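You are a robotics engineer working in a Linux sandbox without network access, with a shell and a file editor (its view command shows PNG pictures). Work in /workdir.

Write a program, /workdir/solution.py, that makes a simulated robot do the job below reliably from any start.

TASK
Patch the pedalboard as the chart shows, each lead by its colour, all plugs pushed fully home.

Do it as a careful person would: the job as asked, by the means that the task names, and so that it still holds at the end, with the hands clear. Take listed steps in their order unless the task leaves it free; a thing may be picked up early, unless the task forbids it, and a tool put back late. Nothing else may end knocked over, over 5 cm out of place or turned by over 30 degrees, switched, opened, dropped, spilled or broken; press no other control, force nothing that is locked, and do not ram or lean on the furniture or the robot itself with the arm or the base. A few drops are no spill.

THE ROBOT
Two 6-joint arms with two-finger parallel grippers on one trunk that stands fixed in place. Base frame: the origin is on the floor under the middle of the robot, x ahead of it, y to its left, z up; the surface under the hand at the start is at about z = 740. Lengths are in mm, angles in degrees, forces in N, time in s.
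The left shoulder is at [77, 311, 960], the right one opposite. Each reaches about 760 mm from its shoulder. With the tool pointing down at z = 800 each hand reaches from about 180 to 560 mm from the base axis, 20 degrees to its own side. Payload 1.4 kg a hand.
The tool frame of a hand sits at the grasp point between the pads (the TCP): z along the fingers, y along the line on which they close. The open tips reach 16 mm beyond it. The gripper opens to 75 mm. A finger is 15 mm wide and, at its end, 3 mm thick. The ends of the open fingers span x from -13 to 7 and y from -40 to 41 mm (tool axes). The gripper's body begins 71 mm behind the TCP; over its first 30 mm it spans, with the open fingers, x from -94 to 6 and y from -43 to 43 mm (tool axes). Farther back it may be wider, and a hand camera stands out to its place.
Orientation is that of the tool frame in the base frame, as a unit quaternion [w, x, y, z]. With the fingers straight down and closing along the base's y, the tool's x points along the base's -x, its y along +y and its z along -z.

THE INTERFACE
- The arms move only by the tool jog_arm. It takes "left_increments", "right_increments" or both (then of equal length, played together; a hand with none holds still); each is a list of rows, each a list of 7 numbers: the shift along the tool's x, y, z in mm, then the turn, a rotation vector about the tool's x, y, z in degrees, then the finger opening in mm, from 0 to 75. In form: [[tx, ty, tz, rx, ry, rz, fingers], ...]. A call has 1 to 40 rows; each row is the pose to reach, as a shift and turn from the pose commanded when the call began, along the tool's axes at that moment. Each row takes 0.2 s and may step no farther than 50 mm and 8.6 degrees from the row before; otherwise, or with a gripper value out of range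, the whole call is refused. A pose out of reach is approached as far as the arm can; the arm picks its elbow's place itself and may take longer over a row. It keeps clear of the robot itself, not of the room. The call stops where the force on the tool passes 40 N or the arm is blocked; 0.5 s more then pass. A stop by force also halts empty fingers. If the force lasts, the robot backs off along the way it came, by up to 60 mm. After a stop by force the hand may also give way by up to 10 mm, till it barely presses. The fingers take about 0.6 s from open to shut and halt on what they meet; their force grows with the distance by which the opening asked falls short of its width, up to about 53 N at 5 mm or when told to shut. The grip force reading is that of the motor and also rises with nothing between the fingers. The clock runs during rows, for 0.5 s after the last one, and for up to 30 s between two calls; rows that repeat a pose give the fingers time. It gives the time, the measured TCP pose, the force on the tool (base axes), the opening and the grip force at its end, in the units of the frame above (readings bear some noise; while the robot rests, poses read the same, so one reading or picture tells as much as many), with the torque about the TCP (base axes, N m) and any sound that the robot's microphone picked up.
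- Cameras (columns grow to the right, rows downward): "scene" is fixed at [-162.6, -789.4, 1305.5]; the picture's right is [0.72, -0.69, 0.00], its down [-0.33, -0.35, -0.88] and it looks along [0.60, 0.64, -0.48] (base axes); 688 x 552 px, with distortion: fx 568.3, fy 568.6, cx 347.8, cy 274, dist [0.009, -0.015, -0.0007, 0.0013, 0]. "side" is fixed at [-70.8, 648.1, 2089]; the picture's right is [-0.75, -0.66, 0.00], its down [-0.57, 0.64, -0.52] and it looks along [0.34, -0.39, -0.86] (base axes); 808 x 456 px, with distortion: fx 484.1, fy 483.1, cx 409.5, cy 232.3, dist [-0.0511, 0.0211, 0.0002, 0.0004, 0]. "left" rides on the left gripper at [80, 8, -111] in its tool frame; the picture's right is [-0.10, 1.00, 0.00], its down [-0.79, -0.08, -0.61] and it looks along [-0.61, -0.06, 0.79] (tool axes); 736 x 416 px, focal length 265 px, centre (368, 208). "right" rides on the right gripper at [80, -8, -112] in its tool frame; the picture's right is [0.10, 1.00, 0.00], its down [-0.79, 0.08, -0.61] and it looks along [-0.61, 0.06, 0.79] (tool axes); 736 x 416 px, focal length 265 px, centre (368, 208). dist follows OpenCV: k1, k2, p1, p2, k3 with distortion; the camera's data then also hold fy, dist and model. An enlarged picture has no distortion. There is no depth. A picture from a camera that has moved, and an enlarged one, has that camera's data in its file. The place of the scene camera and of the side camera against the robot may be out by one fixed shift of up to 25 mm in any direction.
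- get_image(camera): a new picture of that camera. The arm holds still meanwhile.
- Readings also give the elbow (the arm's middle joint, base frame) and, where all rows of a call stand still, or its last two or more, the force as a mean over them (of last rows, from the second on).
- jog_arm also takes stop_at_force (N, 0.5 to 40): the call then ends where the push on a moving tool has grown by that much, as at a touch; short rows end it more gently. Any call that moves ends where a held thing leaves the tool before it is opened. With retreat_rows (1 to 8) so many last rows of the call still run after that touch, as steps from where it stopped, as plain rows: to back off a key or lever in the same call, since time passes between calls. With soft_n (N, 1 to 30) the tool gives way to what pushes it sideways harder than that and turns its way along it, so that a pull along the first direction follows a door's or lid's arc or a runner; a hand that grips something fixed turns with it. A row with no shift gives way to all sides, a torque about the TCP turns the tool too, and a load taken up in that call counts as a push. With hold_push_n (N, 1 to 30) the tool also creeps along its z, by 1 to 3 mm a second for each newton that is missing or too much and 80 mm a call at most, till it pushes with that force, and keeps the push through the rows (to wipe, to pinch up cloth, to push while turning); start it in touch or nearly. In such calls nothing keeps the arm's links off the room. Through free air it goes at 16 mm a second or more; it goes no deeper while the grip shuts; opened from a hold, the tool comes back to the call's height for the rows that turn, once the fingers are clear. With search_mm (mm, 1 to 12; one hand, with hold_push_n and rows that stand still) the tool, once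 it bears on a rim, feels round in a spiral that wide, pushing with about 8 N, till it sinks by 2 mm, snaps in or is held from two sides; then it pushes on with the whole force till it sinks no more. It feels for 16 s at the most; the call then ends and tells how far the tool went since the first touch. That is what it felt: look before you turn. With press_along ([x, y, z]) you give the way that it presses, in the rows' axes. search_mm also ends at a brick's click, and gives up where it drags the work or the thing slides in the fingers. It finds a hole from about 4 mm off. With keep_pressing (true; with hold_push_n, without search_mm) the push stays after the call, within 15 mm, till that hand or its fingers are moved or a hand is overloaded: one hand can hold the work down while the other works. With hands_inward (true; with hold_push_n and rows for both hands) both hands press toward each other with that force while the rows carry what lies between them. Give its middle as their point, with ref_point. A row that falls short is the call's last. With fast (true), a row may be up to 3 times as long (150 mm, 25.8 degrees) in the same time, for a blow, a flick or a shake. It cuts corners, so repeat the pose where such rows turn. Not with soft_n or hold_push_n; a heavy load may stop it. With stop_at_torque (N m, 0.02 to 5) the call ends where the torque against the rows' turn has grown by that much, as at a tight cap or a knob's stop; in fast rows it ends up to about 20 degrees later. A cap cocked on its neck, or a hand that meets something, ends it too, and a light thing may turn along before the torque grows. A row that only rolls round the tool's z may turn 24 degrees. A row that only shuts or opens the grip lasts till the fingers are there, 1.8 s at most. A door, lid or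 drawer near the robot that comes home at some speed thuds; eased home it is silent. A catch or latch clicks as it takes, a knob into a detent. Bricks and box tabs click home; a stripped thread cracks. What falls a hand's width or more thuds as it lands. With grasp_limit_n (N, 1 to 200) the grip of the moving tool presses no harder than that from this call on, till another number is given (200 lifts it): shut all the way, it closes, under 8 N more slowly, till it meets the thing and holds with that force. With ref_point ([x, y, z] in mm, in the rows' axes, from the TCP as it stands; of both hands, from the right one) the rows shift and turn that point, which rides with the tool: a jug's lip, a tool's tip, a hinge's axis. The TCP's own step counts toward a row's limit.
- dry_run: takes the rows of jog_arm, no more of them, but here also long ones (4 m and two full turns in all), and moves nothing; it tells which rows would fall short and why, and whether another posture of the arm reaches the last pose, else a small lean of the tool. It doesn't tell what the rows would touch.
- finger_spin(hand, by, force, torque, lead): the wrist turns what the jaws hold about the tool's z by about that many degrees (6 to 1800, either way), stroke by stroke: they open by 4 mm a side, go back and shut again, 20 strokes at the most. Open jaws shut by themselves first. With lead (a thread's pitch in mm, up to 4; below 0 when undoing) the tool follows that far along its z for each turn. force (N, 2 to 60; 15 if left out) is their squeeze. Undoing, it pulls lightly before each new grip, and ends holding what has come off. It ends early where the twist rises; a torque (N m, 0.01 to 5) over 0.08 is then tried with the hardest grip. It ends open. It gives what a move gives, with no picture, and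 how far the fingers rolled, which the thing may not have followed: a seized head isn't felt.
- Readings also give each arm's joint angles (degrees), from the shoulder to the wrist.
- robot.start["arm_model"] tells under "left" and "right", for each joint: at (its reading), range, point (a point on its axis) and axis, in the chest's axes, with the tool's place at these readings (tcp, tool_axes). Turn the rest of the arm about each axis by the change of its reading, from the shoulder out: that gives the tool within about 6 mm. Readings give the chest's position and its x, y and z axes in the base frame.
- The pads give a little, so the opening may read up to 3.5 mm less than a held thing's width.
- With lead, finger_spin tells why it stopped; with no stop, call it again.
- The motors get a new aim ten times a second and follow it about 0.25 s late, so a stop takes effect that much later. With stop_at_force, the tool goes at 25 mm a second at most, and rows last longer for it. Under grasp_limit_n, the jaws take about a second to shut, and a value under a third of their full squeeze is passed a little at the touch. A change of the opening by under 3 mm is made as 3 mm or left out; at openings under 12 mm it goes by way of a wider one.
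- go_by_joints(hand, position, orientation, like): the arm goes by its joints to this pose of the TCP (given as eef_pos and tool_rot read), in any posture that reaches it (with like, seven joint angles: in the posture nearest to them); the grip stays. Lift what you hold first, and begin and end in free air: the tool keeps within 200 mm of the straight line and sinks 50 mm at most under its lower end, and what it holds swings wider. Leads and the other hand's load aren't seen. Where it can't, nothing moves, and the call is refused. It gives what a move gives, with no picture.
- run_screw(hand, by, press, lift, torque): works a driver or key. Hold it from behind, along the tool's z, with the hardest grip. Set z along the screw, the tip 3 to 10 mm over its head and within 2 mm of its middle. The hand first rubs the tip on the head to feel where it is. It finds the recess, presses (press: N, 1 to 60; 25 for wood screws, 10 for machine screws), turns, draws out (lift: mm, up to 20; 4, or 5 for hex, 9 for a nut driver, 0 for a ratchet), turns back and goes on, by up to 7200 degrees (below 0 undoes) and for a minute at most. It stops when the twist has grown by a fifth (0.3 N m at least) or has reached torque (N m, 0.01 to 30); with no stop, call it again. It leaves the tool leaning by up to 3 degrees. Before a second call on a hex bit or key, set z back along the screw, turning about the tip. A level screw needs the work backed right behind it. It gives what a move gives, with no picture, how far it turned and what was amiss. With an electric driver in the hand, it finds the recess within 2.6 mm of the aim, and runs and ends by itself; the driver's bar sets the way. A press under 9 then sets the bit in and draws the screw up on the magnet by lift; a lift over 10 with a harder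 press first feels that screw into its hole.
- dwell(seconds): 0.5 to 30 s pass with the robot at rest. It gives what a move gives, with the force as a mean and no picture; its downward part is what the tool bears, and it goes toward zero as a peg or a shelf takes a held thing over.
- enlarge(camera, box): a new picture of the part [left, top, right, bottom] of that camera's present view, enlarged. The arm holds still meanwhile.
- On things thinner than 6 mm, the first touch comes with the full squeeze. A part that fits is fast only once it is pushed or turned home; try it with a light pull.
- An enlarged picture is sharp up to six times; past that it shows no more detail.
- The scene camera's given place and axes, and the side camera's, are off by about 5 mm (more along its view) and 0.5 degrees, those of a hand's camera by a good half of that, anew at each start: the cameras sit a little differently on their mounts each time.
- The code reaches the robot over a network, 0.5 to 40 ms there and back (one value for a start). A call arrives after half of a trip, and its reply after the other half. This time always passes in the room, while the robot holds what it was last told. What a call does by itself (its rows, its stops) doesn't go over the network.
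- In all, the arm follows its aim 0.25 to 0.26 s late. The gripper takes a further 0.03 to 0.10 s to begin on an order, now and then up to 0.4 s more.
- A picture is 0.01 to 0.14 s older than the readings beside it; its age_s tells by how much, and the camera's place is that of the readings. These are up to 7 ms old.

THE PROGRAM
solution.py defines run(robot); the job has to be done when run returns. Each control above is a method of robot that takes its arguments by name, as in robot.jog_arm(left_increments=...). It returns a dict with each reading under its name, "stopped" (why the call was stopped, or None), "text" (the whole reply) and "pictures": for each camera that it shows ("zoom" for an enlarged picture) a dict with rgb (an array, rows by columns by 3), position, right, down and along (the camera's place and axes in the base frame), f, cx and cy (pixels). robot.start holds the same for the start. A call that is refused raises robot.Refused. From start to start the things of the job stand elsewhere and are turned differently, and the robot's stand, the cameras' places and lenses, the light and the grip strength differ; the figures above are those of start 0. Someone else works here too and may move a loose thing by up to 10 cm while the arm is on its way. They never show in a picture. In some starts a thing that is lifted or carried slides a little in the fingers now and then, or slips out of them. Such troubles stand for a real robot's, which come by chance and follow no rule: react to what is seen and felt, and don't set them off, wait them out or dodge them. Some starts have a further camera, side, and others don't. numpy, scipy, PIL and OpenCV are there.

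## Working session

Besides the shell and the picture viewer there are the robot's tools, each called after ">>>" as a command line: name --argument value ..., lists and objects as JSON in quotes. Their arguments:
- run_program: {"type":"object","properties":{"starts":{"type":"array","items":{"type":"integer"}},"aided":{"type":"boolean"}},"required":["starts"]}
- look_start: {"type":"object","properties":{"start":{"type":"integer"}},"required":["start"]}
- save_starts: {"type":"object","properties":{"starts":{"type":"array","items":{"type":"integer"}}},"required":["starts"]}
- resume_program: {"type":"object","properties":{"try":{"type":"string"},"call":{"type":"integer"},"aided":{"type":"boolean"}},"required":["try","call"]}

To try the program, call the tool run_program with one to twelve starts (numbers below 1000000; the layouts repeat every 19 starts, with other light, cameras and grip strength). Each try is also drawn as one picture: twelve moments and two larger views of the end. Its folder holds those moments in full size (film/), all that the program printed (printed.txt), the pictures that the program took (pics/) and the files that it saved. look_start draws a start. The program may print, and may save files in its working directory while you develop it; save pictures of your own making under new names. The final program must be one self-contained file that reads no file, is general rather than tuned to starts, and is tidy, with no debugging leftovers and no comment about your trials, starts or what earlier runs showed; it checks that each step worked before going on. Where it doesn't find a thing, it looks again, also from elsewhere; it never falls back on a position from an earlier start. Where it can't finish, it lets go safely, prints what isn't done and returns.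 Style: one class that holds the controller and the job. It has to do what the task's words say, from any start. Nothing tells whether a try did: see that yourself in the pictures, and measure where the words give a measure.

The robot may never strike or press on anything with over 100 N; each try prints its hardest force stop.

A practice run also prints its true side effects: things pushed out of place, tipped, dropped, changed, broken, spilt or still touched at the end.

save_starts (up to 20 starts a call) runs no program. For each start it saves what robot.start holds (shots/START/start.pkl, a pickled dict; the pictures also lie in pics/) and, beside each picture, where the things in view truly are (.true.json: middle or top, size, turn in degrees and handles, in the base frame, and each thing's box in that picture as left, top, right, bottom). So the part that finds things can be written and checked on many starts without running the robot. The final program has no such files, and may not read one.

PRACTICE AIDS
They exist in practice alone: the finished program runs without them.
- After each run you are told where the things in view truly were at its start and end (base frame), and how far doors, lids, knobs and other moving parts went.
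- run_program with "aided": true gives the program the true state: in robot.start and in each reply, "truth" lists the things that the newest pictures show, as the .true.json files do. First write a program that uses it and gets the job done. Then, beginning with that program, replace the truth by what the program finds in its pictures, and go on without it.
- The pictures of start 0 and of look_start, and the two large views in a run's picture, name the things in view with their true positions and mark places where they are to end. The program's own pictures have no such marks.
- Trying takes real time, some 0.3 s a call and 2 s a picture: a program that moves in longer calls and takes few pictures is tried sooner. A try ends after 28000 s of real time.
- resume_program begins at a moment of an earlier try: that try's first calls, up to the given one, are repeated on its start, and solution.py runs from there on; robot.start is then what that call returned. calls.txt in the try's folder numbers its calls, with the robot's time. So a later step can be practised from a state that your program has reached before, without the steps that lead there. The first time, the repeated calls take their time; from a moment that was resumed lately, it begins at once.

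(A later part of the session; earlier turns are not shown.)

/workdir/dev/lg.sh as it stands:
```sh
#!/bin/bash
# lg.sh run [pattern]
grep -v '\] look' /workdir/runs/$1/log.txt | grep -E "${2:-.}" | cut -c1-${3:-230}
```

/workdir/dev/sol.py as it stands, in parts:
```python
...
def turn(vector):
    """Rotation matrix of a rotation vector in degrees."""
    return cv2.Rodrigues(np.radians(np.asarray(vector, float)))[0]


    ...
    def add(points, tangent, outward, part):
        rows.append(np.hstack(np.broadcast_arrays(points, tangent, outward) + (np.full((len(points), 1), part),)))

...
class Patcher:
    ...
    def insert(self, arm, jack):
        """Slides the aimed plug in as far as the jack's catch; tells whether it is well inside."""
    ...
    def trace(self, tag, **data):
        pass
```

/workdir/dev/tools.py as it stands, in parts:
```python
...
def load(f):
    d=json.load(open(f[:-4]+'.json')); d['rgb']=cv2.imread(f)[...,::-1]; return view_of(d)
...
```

```bash
cd /workdir && cat > tmp/m6.py <<'E'
import sys; sys.path.insert(0,'dev')
from tools import *
seen=set()
for r in sorted(glob.glob('runs/03[34]_*'),key=lambda r:int(r.split('start')[1])):
    tr=pickle.load(open(r+'/trace.pkl','rb')); b=c=None
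    for t in tr:
        for p in t['truth'] or []:
            if p['name']=='pedalboard' and b is None: b=p
            if p['name']=='patch chart' and c is None: c=p
            if p['name'] not in seen and 'patch plug' not in p['name']: seen.add(p['name']); print('   ',p['name'],p.get('centre'),p.get('size'))
    if b and c: print(r[5:],b['centre'],b['yaw'],c['centre'],c['yaw'],c['size'],((np.array(c['centre'])-b['centre'])@turn([0,0,b['yaw']+90])).round())
E
python3 tmp/m6.py | grep -v "teal box"; dev/lg.sh 034_start10 . 160 | tail -22; cat src/c_read.py
```

```text
    red pedal lead [406.0, 579.0, 749.0] None
    yellow pedal lead [434.0, -488.0, 743.0] None
    green pedal lead [519.0, -590.0, 743.0] None
    blue pedal lead [416.0, 491.0, 743.0] None
    pedalboard [461.0, -13.0, 789.0] [430.0, 112.0, 81.0]
    patching work board [446.0, -14.0, 751.0] [480.0, 170.0, 23.0]
    patch chart [785.0, -21.0, 873.0] [420.0, 193.0, 265.0]
    speaker change leaflet [554.0, 352.0, 558.0] [420.0, 193.0, 265.0]
033_start0 [461.0, -13.0, 789.0] -85.0 [785.0, -21.0, 873.0] -94.0 [420.0, 193.0, 265.0] [322. -36.  84.]
    guitar pickup leaflet [399.0, 252.0, 558.0] [420.0, 193.0, 265.0]
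034_start1 [525.0, -55.0, 789.0] -88.0 [827.0, -215.0, 873.0] -92.0 [420.0, 193.0, 265.0] [ 296. -170.   84.]
    guitar hardware leaflet [759.0, 352.0, 558.0] [420.0, 193.0, 265.0]
034_start2 [447.0, -43.0, 789.0] -105.0 [801.0, -124.0, 873.0] -89.0 [420.0, 193.0, 265.0] [363.  13.  84.]
033_start2 [447.0, -43.0, 789.0] -105.0 [801.0, -124.0, 873.0] -89.0 [420.0, 193.0, 265.0] [363.  13.  84.]
033_start3 [478.0, -53.0, 789.0] -86.0 [761.0, -56.0, 873.0] -78.0 [420.0, 193.0, 265.0] [282. -23.  84.]
034_start4 [530.0, -45.0, 789.0] -105.0 [878.0, -48.0, 873.0] -80.0 [420.0, 193.0, 265.0] [337.  87.  84.]
034_start5 [434.0, -29.0, 789.0] -98.0 [806.0, 37.0, 873.0] -90.0 [420.0, 193.0, 265.0] [359. 117.  84.]
034_start6 [479.0, 48.0, 789.0] -102.0 [769.0, -23.0, 873.0] -90.0 [420.0, 193.0, 265.0] [298.  -9.  84.]
033_start7 [513.0, 130.0, 789.0] -102.0 [814.0, 51.0, 873.0] -101.0 [420.0, 193.0, 265.0] [311. -15.  84.]
    ukulele kit leaflet [554.0, -23.0, 558.0] [420.0, 193.0, 265.0]
034_start8 [448.0, -5.0, 789.0] -89.0 [811.0, 5.0, 873.0] -89.0 [420.0, 193.0, 265.0] [363.   4.  84.]
034_start9 [462.0, -53.0, 789.0] -81.0 [772.0, -40.0, 873.0] -95.0 [420.0, 193.0, 265.0] [308. -36.  84.]
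034_start10 [451.0, -112.0, 789.0] -86.0 [795.0, -138.0, 873.0] -94.0 [420.0, 193.0, 265.0] [341. -50.  84.]
034_start11 [430.0, -3.0, 789.0] -99.0 [773.0, -13.0, 873.0] -99.0 [420.0, 193.0, 265.0] [340.  44.  84.]
033_start12 [497.0, -107.0, 789.0] -79.0 [813.0, 6.0, 873.0] -83.0 [420.0, 193.0, 265.0] [332.  51.  84.]
034_start13 [478.0, 54.0, 789.0] -80.0 [767.0, 14.0, 873.0] -103.0 [420.0, 193.0, 265.0] [278. -90.  84.]
033_start14 [517.0, 47.0, 789.0] -88.0 [848.0, 85.0, 873.0] -88.0 [420.0, 193.0, 265.0] [332.  26.  84.]
033_start15 [516.0, -152.0, 789.0] -87.0 [826.0, -81.0, 873.0] -85.0 [420.0, 193.0, 265.0] [313.  55.  84.]
033_start16 [422.0, -27.0, 789.0] -83.0 [777.0, -95.0, 873.0] -87.0 [420.0, 193.0, 265.0] [ 344. -111.   84.]
034_start16 [422.0, -27.0, 789.0] -83.0 [777.0, -95.0, 873.0] -87.0 [420.0, 193.0, 265.0] [ 344. -111.   84.]
034_start17 [459.0, 11.0, 789.0] -85.0 [765.0, 70.0, 873.0] -80.0 [420.0, 193.0, 265.0] [310.  32.  84.]
[8] guess guess=[440 -50   5] score=0.43
[8] board step=[-1.7   1.41  2.63 -4.09 35.21  3.72] agree=58 sought=265 sd=[0.38 0.52 0.14 0.47 0.47 0.99]
[12] guess guess=[450 -80   0] score=0.55
[12] board step=[-4.79 -0.99 -2.2  -0.74  9.38 -2.26] agree=344 sought=387 sd=[0.09 0.23 0.06 0.18 0.18 0.32]
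[16] centre shift=[ 0.33 -1.26  3.77] share=0.87
[17] board step=[ 0.03 -0.07 -0.06 -2.05  1.21  2.22] agree=361 sought=400 sd=[0.09 0.19 0.07 0.25 0.2  0.34]
[21] board step=[-0.32 -0.46 -0.08  1.68 -1.99  3.24] agree=227 sought=252 sd=[0.1  0.25 0.1  0.48 0.27 0.51]
[25] board step=[ 0.09 -0.31 -0.01  0.36  0.09  0.94] agree=214 sought=240 sd=[0.14 0.21 0.15 0.37 0.29 0.41]
[29] board step=[ 0.13  0.21  0.35  0.07  1.63 -1.89] agree=297 sought=335 sd=[0.07 0.18 0.1  0.27 0.16 0.21]
[37] centre shift=[-1.1  -1.63 -0.9 ] share=0.92
[38] board step=[ -3.1   -0.68   0.78   8.07 -22.28   0.47] agree=366 sought=415 sd=[0.1  0.25 0.06 0.19 0.18 0.31]
[42] board step=[ 0.63 -0.45  0.04  3.62  2.85  2.83] agree=274 sought=295 sd=[0.1  0.22 0.1  0.42 0.27 0.45]
[46] board step=[ 0.3   0.13 -0.14 -0.18  0.98 -0.38] agree=196 sought=225 sd=[0.14 0.2  0.12 0.4  0.29 0.45]
[50] board step=[-0.66 -0.12 -0.08  0.36 -4.52 -0.98] agree=273 sought=334 sd=[0.09 0.17 0.11 0.27 0.16 0.21]


# ---------------------------------------------------------------- the chart

def patches(mask):
    """The outlines, areas and middles of the largest connected parts of a mask, the largest first."""
    mask = cv2.morphologyEx(mask.astype(np.uint8), cv2.MORPH_CLOSE, np.ones((3, 3), np.uint8))
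    outlines = cv2.findContours(mask, cv2.RETR_CCOMP, cv2.CHAIN_APPROX_NONE)[0]
    parts = [Record(outline=outline, area=-cv2.contourArea(outline, True), middle=outline[:, 0].mean(0)) for outline in outlines]
    return sorted((part for part in parts if part.area > 3), key=lambda part: -part.area)[:12]


def pedal_rows(view):
    """What may be the chart's row of pedals: its outline, and the pixels from its first pedal to its last."""
    pedals, rows = pedal_masks(view.rgb), []
    for first, third, last in product(*map(patches, (colour_maps(view)["black"] > 0.5, pedals[2], pedals[3]))):
        span = last.middle - first.middle
        if (np.linalg.norm(first.middle + 0.7 * span - third.middle) < 0.1 * np.linalg.norm(span)
                and all(0.015 < icon.area / (span @ span) < 0.2 for icon in (first, third, last))):
            rows.append(Record(outline=cv2.convexHull(np.vstack([icon.outline for icon in (first, third, last)])),
                               middle=first.middle + 0.47 * span, span=span))
    return rows


def wiring(view):
    """The two jacks of each colour, told by the lines that run into the chart's row of pedals; or None."""
    maps = colour_maps(view)
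    for row in pedal_rows(view):
        strip = cv2.fillConvexPoly(np.zeros(view.rgb.shape[:2], np.uint8), row.outline, 1)
        strip = cv2.dilate(strip, np.ones((5, 5), np.uint8))
        ends = sorted((end.middle @ row.span / (row.span @ row.span), colour)
                      for colour in TINTS for end in patches(maps[colour] * strip > 0.5)[:2])
        steps = np.diff([along for along, _ in ends])
        if len(ends) == len(JACKS) and 0.07 < steps.min() and steps.max() < 0.29:
            return {colour: tuple(jack for jack, end in enumerate(ends) if end[1] == colour) for colour in TINTS}
    return None
```

```bash
cd /workdir && wc -l src/*.py && cat src/d_const.py && cat src/e_class.py
```

```text
   128 src/a_geom.py
   213 src/b_board.py
   150 src/c_plug.py
    36 src/c_read.py
    63 src/d_const.py
   375 src/e_class.py
   843 src/f_job.py
  1808 total


# ---------------------------------------------------------------- the robot and the room

DRIFT = 0.35  # degrees by which a joint's offset wanders with the posture
STIFFNESS = np.radians([80, 80, 80, 11, 10, 10])  # N m per degree
FLEX = 0.4  # mm per N by which the tool bends back unseen by the readings
MOST_LEAD = 205  # mm by which an order may lead the tool before the robot takes the arm as blocked
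SHAKE = np.array([[1, 1, -1, 1, 1, 1], [-1, 1, 1, -1, 1, -1], [-1, -1, 1, -1, -1, -1], [1, -1, -1, 1, -1, 1]])
FINGERTIPS = np.array([3.0, 0, 16])
FINGER = np.array([[7, 0, 16], [7, 3, 16], [-2, 0, 16], [-2, 3, 16], [7, 0, -60], [7, 22, -60], [7, 8, -12],
                   [-74, 0, -60], [-74, 36, -60], [7, 25, -45.0]])
FINGER_EDGES = [((6.5, 14.06, -28), (6.5, 7.3, -12), 1, 6), ((6.5, 7.3, -12), (6.5, 2.5, 15), 1, 12),
                ((-28.36, 0, -14), (-5.8, 0, 16), -1, 12)]
PALM = np.array([[x, y, z] for x in (8, -94) for y in (-66, 66) for z in (-61, -110.0)])
# Points on one finger's surface, from the pad's plane outward.
FINGER_SKIN = np.array([(x, side * thick, z) for z, thick in ((16, 3), (10, 4), (2, 6), (-12, 8), (-28, 16), (-45, 25), (-60, 36))
                        for x in np.linspace(7, -2 - 0.95 * (16 - z), 7) for side in (0, 1)])
# What stands on and behind the board, in its frame: least x and y, greatest x and y, top.
BLOCKS = [(-54, -189, 54, 189, 75), (-44, -185, 45, 185, 92), (-56, -215, 56, 215, 29), (-100, -240, 70, 240, 9),
          (120, -320, 400, 320, 300)]
# The part of the table on which leads are mapped.
CELL, CORNER = 2.5, np.array([160.0, -760.0])
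GROUND = np.stack(np.broadcast_arrays(*np.ix_(np.arange(160, 780, CELL), np.arange(-760, 760, CELL)), TABLE + 4), -1)


def rows_for(arm, orders):
    """The rows of one call that take the tool from the arm's present order through these."""
    place, axes = forward(arm, arm.order)
    poses = (forward(arm, order) for order in orders)
    return [[float(v) for v in np.r_[(there - place) @ axes, turn_of(axes.T @ there_axes), arm.opening]] for there, there_axes in poses]


def row_count(arm, start, stop, pace):
    (a, a_axes), (b, b_axes) = forward(arm, start), forward(arm, stop)
    return int(max(np.linalg.norm(b - a) / pace, np.linalg.norm(turn_of(a_axes.T @ b_axes)) / min(7.5, pace / 2))) + 1


def yield_of(arm, q, point, force):
    """The angles by which the joints give way when a point of the tool presses with a force."""
    _, axes, jac = forward(arm, q, True)
    return (np.degrees(jac[:3]).T @ force + jac[3:].T @ np.cross(axes @ point, force)) / 1000 / STIFFNESS


def off_stand(eye):
    """How far a hand's camera is outside the space that it must leave round the robot's stand."""
    return max(eye[0] - 191, eye[2] - 866, abs(eye[1]) - 478)


def finger_outline(opening):
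    """Points on the fingers' edges as the hand's camera sees them: place, tangent and outward direction."""
    rows = []
    for side, (start, stop, outward, count) in product((-1, 1), FINGER_EDGES):
        start, stop = (np.array([start, stop]) + [0, opening / 2, 0]) * [1, side, 1]
        rows += [np.r_[start + s * (stop - start), unit(stop - start), 0, side * outward, 0] for s in np.linspace(0.12, 0.88, count)]
    return np.hsplit(np.array(rows), 3)


def view_of(picture):
    axes = Rotation.from_matrix(np.array([picture[name] for name in ("right", "down", "along")]).T).as_matrix()
    return Record(rgb=picture["rgb"].astype(np.float32), place=np.array(picture["position"], float), axes=axes,
                  f=picture["f"], centre=np.array([picture["cx"], picture["cy"]]) - 0.5)


class Patcher:
    """The controller of both arms, and the job."""

    def __init__(self, robot):
        self.robot = robot
        self.reading = dict(robot.start)
        self.arms = {hand: self.describe_arm(hand, 18 * n) for n, hand in enumerate(HANDS)}
        # One filter holds, for each arm, the joints' offsets, their drift with posture and their play,
        # and then the board's x, y, z and yaw.
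        self.state = np.r_[np.tile(np.r_[np.zeros(12), np.full(6, 0.13)], 2), 0, 0, TABLE, 0]
        spread = np.r_[1.2, 1.5, 1.5, 3, 2.5, 3, np.full(6, DRIFT), np.full(6, 0.08)]
        self.covariance = np.diag(np.r_[spread, spread, 25, 25, 1, 5] ** 2)
        # The two jacks of each colour, and for each jack that has its plug how far that stands out.
        self.chart, self.plugged = {}, {}
        self.lying = {colour: np.zeros(GROUND.shape[:2], np.float32) for colour in TINTS}
        self.last_seen, self.reached_for = {}, {colour: [] for colour in TINTS}
        self.setbacks, self.heard = Counter(), ""

    # ------------------------------------------------------------ readings and the true pose

    def describe_arm(self, hand, slot):
        start = self.robot.start
        model, frame = start["arm_model"][hand], np.array(start["chest axes"]).T
        chest = start[hand + "_eef_pos"] - frame @ model["tcp"]
        arm = Record(hand=hand, slot=slot, zero=np.array(model["at"])[JOINTS], limits=np.array(model["range"])[JOINTS],
                     points=np.array(model["point"])[JOINTS] @ frame.T + chest,
                     axes=unit(np.array(model["axis"])[JOINTS] @ frame.T), tcp=frame @ model["tcp"] + chest,
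                     tool=Rotation.from_matrix(frame @ np.array(model["tool_axes"]).T).as_matrix())
        crossing = arm.points[5] + arm.axes[5] * (arm.axes[5] @ (arm.points[4] - arm.points[5]))
        arm.wrist = arm.tool.T @ (arm.tcp - crossing)
        arm.q, arm.order, arm.play = arm.zero.copy(), arm.zero.copy(), np.zeros(6)
        arm.opening = float(np.clip(start[hand + "_gripper_width"], 0, 75))
        arm.friction = np.array([0.4, 1.1, 1.0, 1.8, 1.4, 1.4])
        arm.doubt = np.array([np.diag([0.3 * f, 0.4 * f]) ** 2 for f in arm.friction])
        picture = start["pictures"].get(hand) or self.robot.get_image(camera=hand)["pictures"][hand]
        view = view_of(picture)
        arm.eye, arm.gaze = arm.tool.T @ (view.place - arm.tcp), arm.tool.T @ view.axes
        arm.held, arm.parked = None, False
        arm.lens = Record(f=view.f, centre=view.centre, size=np.array(view.rgb.shape[1::-1]))
        return arm

    def note(self, reply):
        """Takes in the readings of a reply."""
        self.reading.update(reply)
        for hand, arm in self.arms.items():
            q = np.array(self.reading[hand + "_joint angles"])[JOINTS]
            place, _, jac = forward(arm, q, True)
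            miss = self.reading[hand + "_eef_pos"] - place
            q = q + np.linalg.solve(jac[:3].T @ jac[:3] + 9 * np.eye(6), jac[:3].T @ miss)
            travel = np.where(np.abs(q - arm.q) > 0.12, q - arm.q, 0)
            arm.play = np.clip(arm.play + travel / 0.25, -1, 1)
            keep = np.exp(-np.abs(travel) / 60 - np.abs(travel).sum() / 400)
            drift = np.arange(6, 12) + arm.slot
            self.state[drift] *= keep
            self.covariance[drift] *= keep[:, None]
            self.covariance[:, drift] *= keep
            self.covariance[drift, drift] += (1 - keep ** 2) * DRIFT ** 2
            arm.q = q
        return reply

    def joint_error(self, arm, state=None, play=None):
        offset, drift, slack = (self.state if state is None else state)[arm.slot:arm.slot + 18].reshape(3, 6)
        return offset + drift - slack * (arm.play if play is None else play)

    def pose(self, arm, state=None):
        """The best estimate of where the tool truly is."""
        return forward(arm, arm.q + self.joint_error(arm, state))

    def board_frame(self, state=None):
        x, y, z, yaw = (self.state if state is None else state)[-4:]
        return np.array([x, y, z]), turn([0, 0, yaw])

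    def colour_for(self, jack):
        return next(colour for colour, jacks in self.chart.items() if jack in jacks)

    def width(self, arm):
        return self.reading[arm.hand + "_gripper_width"]

    def force(self, arm):
        return np.array(self.reading[arm.hand + "_contact_force"])

    # ------------------------------------------------------------ looking

    def in_tool(self, arm, view=None):
        """A view of this hand's camera, in the tool's frame."""
        return placed(view or arm.lens, arm.eye, arm.gaze)

    def in_world(self, arm, view=None, state=None):
        place, axes = self.pose(arm, state)
        return placed(view or arm.lens, place + axes @ arm.eye, axes @ arm.gaze)

    def in_board(self, arm, view=None, state=None):
        origin, axes = self.board_frame(state)
        view = self.in_world(arm, view, state)
        return placed(view, (view.place - origin) @ axes, axes.T @ view.axes)

    def look(self, arm, middle=None, zoom=1.0):
        """A new picture of the hand's camera, whole or enlarged about a pixel."""
        if middle is None:
            picture = self.robot.get_image(camera=arm.hand)["pictures"][arm.hand]
        else:
            half = arm.lens.size / zoom / 2
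            middle = np.clip(middle, half, arm.lens.size - half)
            box = [int(round(edge)) for edge in np.r_[middle - half, middle + half]]
            picture = self.robot.enlarge(camera=arm.hand, box=box)["pictures"]["zoom"]
        return self.in_world(arm, view_of(picture))

    def look_at(self, arm, place, span):
        """An enlarged picture that shows about span mm from top to bottom round a place."""
        camera = self.in_world(arm)
        zoom = arm.lens.size[1] * ((place - camera.place) @ camera.axes[:, 2]) / camera.f / span
        return self.look(arm, project(camera, place), np.clip(zoom, 1.2, 6))

    def own_fingers(self, arm, view, margin=2.5):
        """Mask of what the gripper hides in a view of its camera."""
        view, half = self.in_tool(arm, view), self.width(arm) / 2
        mask = np.zeros(view.rgb.shape[:2], np.uint8)
        for solid in [(FINGER + [0, half, 0]) * [1, side, 1] for side in (-1, 1)] + [PALM]:
            cv2.fillConvexPoly(mask, cv2.convexHull(np.round(project(view, solid)).astype(np.int32)), 1)
        size = 2 * int(margin * view.f / 140) + 1
        return cv2.dilate(mask, np.ones((size, size), np.uint8))

    def centre_camera(self, arm):
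        """Finds the camera's true place on its mount from the outline of the open fingers; tells whether it did."""
        points, tangents, outward = finger_outline(self.width(arm))
        view = self.in_tool(arm, self.look(arm, project(self.in_tool(arm), points).mean(0), 2.8))
        shift, share = max((fit_outline(view, lambda x: (points - x, tangents, outward), (-0.75, -0.55, -0.35), [4, 4, 4],
                                        view.axes @ [right, down, 0]) for right, down in product((-4, 0, 4), repeat=2)),
                           key=lambda fit: fit[1])
        self.trace("centre", shift=shift, share=share)
        if share > 0.6:
            arm.eye = arm.eye + shift
        return share > 0.6

    def hidden_board(self, arm, view):
        """Mask of what the gripper, the plugs and the cables hide of the board."""
        mask, maps = self.own_fingers(arm, view), colour_maps(view)
        if arm.held:
            cover_plug(mask, self.in_tool(arm, view), arm.held)
        for jack, gap in self.plugged.items():
            cover_plug(mask, self.in_board(arm, view), plug_in_jack(jack, self.colour_for(jack), gap), COLLAR + gap)
        leads = (sum(maps[colour] for colour in TINTS) > 0.5).astype(np.uint8)
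        return mask | cv2.dilate(cv2.erode(leads, np.ones((3, 3), np.uint8)), np.ones((9, 9), np.uint8))

    def sight_board(self, arm, view, loaded=False):
        """Fits the board in a view and improves the filter with it, unless the arm is bent by a load.

        Returns the view in the board's frame, or None where the board was not recognised.
        """
        seen = self.in_board(arm, view)
        pivot = np.array([-40, np.clip(seen.place[1], -150, 150), 45])
        change = np.zeros((6, len(self.state)))
        for n in np.r_[arm.slot:arm.slot + 18, -4:0]:
            other = self.in_board(arm, view, self.state + 0.01 * np.eye(len(self.state))[n])
            spin = other.axes @ seen.axes.T
            change[:, n] = np.r_[turn_of(spin), other.place - pivot - spin @ (seen.place - pivot)] / 0.01
        before = change @ self.covariance @ change.T + np.diag(np.repeat([1.0, 3.0] if loaded else [0.08, 0.2], 3) ** 2)
        step, after, agree, sought = fit_board(seen, pivot, before, self.hidden_board(arm, view))
        self.trace("board", view=nudged(seen, step, pivot), step=step, agree=agree, sought=sought, sd=np.sqrt(np.diag(after)))
        if agree < max(25, 0.33 * sought):
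            return None
        if not loaded:
            gain = self.covariance @ change.T @ np.linalg.inv(before)
            self.state = self.state + gain @ step
            self.covariance = self.covariance - gain @ (before - after) @ gain.T
        return nudged(seen, step, pivot)

    def spot_board(self, arm, view):
        """Finds the board in a view as if it had never been seen; tells whether it did."""
        guess, score = guess_board(view, self.own_fingers(arm, view))
        self.trace("guess", guess=guess, score=score)
        before = self.state.copy()
        self.state[[-4, -3, -1]] = guess
        self.doubt_board(20)
        if score > 0.3 and self.sight_board(arm, view):
            return True
        self.state = before
        return False

    def resight_board(self, arm):
        """Finds the board in a new picture, even if it has slid; tells whether it did."""
        view = self.look(arm)
        for shift in (0.5, 5, 15):
            self.doubt_board(shift)
            if self.sight_board(arm, view):
                return True
        return self.spot_board(arm, view)

    def doubt_board(self, shift):
        """Allows for the board having slid by about that many mm."""
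        self.covariance[-4:, -4:] += np.diag([shift, shift, 0, shift / 4]) ** 2

    # ------------------------------------------------------------ moving

    def rehearse(self, *tracks):
        """Whether the robot could play these joint orders without falling short or meeting itself."""
        count = len(tracks[0][1])
        picks = np.linspace(count - 1, 0, min(count, 40)).round().astype(int)[::-1]
        try:
            reply = self.robot.dry_run(**{arm.hand + "_increments": rows_for(arm, np.array(orders)[picks]) for arm, orders in tracks})
        except self.robot.Refused as refusal:
            self.trace("refused", text=str(refusal))
            return False
        if "fall short" in reply["text"]:
            self.trace("rehearsal", text=__import__("re").sub(r"(, \d+)+", "..", reply["text"])[:200], count=count)
        return "fall short" not in reply["text"]

    def send(self, *tracks):
        """Plays, for each arm, a list of joint orders as rows; tells whether they all ran."""
        done, self.heard = 0, ""
        while done < len(tracks[0][1]):
            calls = np.array([rows_for(arm, orders[done:done + 40]) for arm, orders in tracks])
            count = max(1, np.cumprod(np.linalg.norm(calls[..., 3:6], axis=2).max(0) < 120).sum())
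            try:
                reply = self.robot.jog_arm(**{arm.hand + "_increments": rows[:count].tolist() for (arm, _), rows in zip(tracks, calls)})
            except self.robot.Refused as refusal:
                self.trace("refused", text=str(refusal))
                return False
            self.note(reply)
            self.heard += "".join(line for line in reply["text"].splitlines() if line.startswith("heard"))
            done += count
            for arm, orders in tracks:
                arm.parked, arm.order = False, np.array(orders[done - 1])
            if reply["stopped"] or "out of reach" in reply["text"]:
                self.trace("stop", text=reply["stopped"] or reply["text"][reply["text"].index("out of reach"):][:200])
                for arm, _ in tracks:
                    self.relax(arm)
                return False
        return True

    def go_by_joints(self, arm, q):
        """Gives the arm an order that does not depend on the one before; tells whether it was taken."""
        place, axes = forward(arm, q)
        try:
            self.note(self.robot.go_by_joints(hand=arm.hand, position=place.tolist(), like=np.insert(q, 2, 0).tolist(),
                                              orientation=np.roll(Rotation.from_matrix(axes).as_quat(), 1).tolist()))
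        except self.robot.Refused as refusal:
            self.trace("refused", text=str(refusal))
            return False
        arm.parked, arm.order = False, q
        return True

    def relax(self, arm):
        """Sets the order to where the arm has got to, so that it stops pressing."""
        if not self.go_by_joints(arm, arm.q):
            arm.order = arm.q
            arm.doubt[:, 0, 0] += (2 * arm.friction) ** 2

    def sweep(self, *tracks, pace=45.0):
        """Like send, with as many rows between the orders as the pace needs and time to come to rest, and rehearsed first."""
        keys = [[arm.order] + list(orders) + [orders[-1]] * 3 for arm, orders in tracks]
        counts = np.max([[row_count(arm, a, b, pace) for a, b in zip(orders, orders[1:])]
                         for (arm, _), orders in zip(tracks, keys)], 0)
        tracks = [(arm, np.vstack([np.linspace(a, b, count + 1)[1:] for a, b, count in zip(orders, orders[1:], counts)]))
                  for (arm, _), orders in zip(tracks, keys)]
        return self.rehearse(*tracks) and self.send(*tracks)

    @staticmethod
    def orders_for(arm, path):
        """Orders that lead these joint readings by the joints' friction."""
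        lead, orders = np.clip((arm.order - arm.q) / arm.friction, -1, 1), []
        for last, q in zip([arm.q] + path, path):
            lead = np.where(np.abs(q - last) > 0.06, np.sign(q - last), 0.7 * lead)
            orders.append(q + lead * arm.friction)
        return orders

    def follow(self, arm, path, pace=25.0, learn=True):
        """Moves through joint readings, and eases off if something holds the arm back; tells whether it got there."""
        start, last_step = arm.q, path[-1] - ([arm.q] + path)[-2]
        if not self.sweep((arm, self.orders_for(arm, path)), pace=pace):
            return False
        band = arm.friction + 2 * np.sqrt(arm.doubt[:, 0, 0])
        strain = arm.order - arm.q - np.clip(arm.order - arm.q, -band, band)
        if np.linalg.norm(forward(arm, arm.q, True)[2][:3] @ strain) > 12:
            self.trace("held back", strain=strain, place=self.pose(arm)[0])
            self.relax(arm)
            return False
        if learn:
            self.learn_friction(arm, np.sign(last_step) * (np.abs(last_step) > 0.06), arm.q - start, path[-1] - arm.q)
        return True

    @staticmethod
    def learn_friction(arm, lead, moved, short):
        """A small filter for each joint: how far the order is out of step, and how wide the friction band is."""
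        for n in np.flatnonzero(lead):
            if abs(moved[n]) < 0.08 and short[n] * lead[n] < 0:
                continue
            row = np.array([1, lead[n]])
            doubt = arm.doubt[n] + np.diag([0.03, 0.07]) ** 2 * arm.friction[n] ** 2
            noise = arm.friction[n] * (0.25 if abs(moved[n]) > 4 else 0.1)
            gain = doubt @ row / (row @ doubt @ row + noise ** 2)
            step = gain * np.clip(arm.order[n] - arm.q[n] - lead[n] * arm.friction[n], -4, 4)
            arm.order[n] -= step[0]
            arm.friction[n] = np.clip(arm.friction[n] + step[1], 0.1, 6)
            arm.doubt[n] = doubt - np.outer(gain, row @ doubt)

    def joints_for(self, arm, place, axes, margin=1.0):
        """The joint readings at which the tool truly has that pose, or None."""
        q = inverse(arm, place, axes)
        if q is None:
            return None
        q = q - self.joint_error(arm, play=0)
        q = q - self.joint_error(arm, play=np.clip(arm.play + (q - arm.q) / 0.4, -1, 1)) + self.joint_error(arm, play=0)
        room = np.minimum(q - arm.limits[:, 0], arm.limits[:, 1] - q) - arm.friction
        read, read_axes = forward(arm, q)
        stand = min(off_stand(place + axes @ arm.eye) + 8, off_stand(read + read_axes @ arm.eye))
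        return q if min(room.min(), stand / 2) >= margin else None

    @staticmethod
    def bearing(arm, place):
        return heading(place - arm.points[0])

    def line(self, arm, place, axes, spacing=20.0, start=None):
        """Joint readings along a straight move of the tool that turns the way the wrist allows, or None."""
        here, here_axes = start or self.pose(arm)
        first, last = self.bearing(arm, here), self.bearing(arm, place)
        swing = wrap(yaw_of(axes) - last) - wrap(yaw_of(here_axes) - first) + wrap(last - first)
        rest = turn_of(turn(-swing * UP) @ axes @ here_axes.T)
        count = int(max(np.linalg.norm(place - here) / spacing, (abs(swing) + np.linalg.norm(rest)) / 6)) + 1
        path = [self.joints_for(arm, here + (place - here) * s, turn(swing * s * UP) @ turn(rest * s) @ here_axes, -1.0)
                for s in np.linspace(0, 1, count + 1)[1:]]
        return None if any(q is None for q in path) else path

    def through(self, arm, poses, spacing=30.0):
        """Joint readings along straight moves through these poses, or None if the arm cannot go that way."""
        path, start = [], self.pose(arm)
        for pose in poses:
            leg = self.line(arm, *pose, spacing, start)
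            if leg is None:
                return None
            path, start = path + leg, pose
        return path if self.rehearse((arm, self.orders_for(arm, path))) else None

    def pass_through(self, arm, poses, pace):
        path = self.through(arm, poses, 0.9 * pace)
        return path is not None and self.follow(arm, path, pace)

    def move(self, arm, place, axes=None, pace=20.0):
        return self.pass_through(arm, [(place, self.pose(arm)[1] if axes is None else axes)], pace)

    def settle(self, arm, place, axes, tolerance, loose, point=np.zeros(3), tries=4, learn=True):
        """Corrects the pose until a point of the tool is within tolerance of its goal, or three times that along loose.

        The last small steps are left to the wrist, whose joints stick less than the arm's.
        """
        goal, weight = place + axes @ point, np.diag([1, 1, 1, 0.4, 0.4, 0.4])
        weight[:3, :3] -= 0.67 * np.outer(loose, loose)
        for attempt in range(tries + 1):
            here, here_axes, jac = forward(arm, arm.q + self.joint_error(arm), True)
            miss = weight @ np.r_[goal - here - here_axes @ point, turn_of(axes @ here_axes.T)]
            if attempt == tries or (np.linalg.norm(miss[:3]) < tolerance and np.linalg.norm(miss[3:]) < 0.7):
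                break
            jac[:3] += np.radians(np.cross(jac[3:].T, here_axes @ point)).T
            jac, cost = weight @ jac, np.array([1, 3, 3, 0.1, 0.1, 0.1])
            step = np.linalg.solve(jac.T @ jac + np.diag(cost), jac.T @ miss)
            cost[:3] += 1e4 * (np.abs(step[:3]) < 0.17)
            if not self.follow(arm, [arm.q + np.linalg.solve(jac.T @ jac + np.diag(cost), jac.T @ miss)], 12, learn):
                break
        self.trace("settle", tries=attempt, miss=miss)

    def pressing(self, arm, point, force, advance=np.zeros(3)):
        """The order under which a point of the tool, moved on by advance, presses with a force against the joints' yield."""
        q = arm.q + self.joint_error(arm)
        return arm.q + np.linalg.solve(forward(arm, q, True)[2], np.r_[advance, 0, 0, 0]) + yield_of(arm, q, point, force)

    @staticmethod
    def shaken(arm, order, *sizes):
        """Orders that circle round one order, so that the joints' friction leaves no side load."""
        return [order] + [order + size * arm.friction * signs for size in sizes for signs in SHAKE] + [order]

    def grip(self, arm, opening):
        if opening != arm.opening:
            arm.opening = float(opening)
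            self.send((arm, [arm.order] * 3))
```

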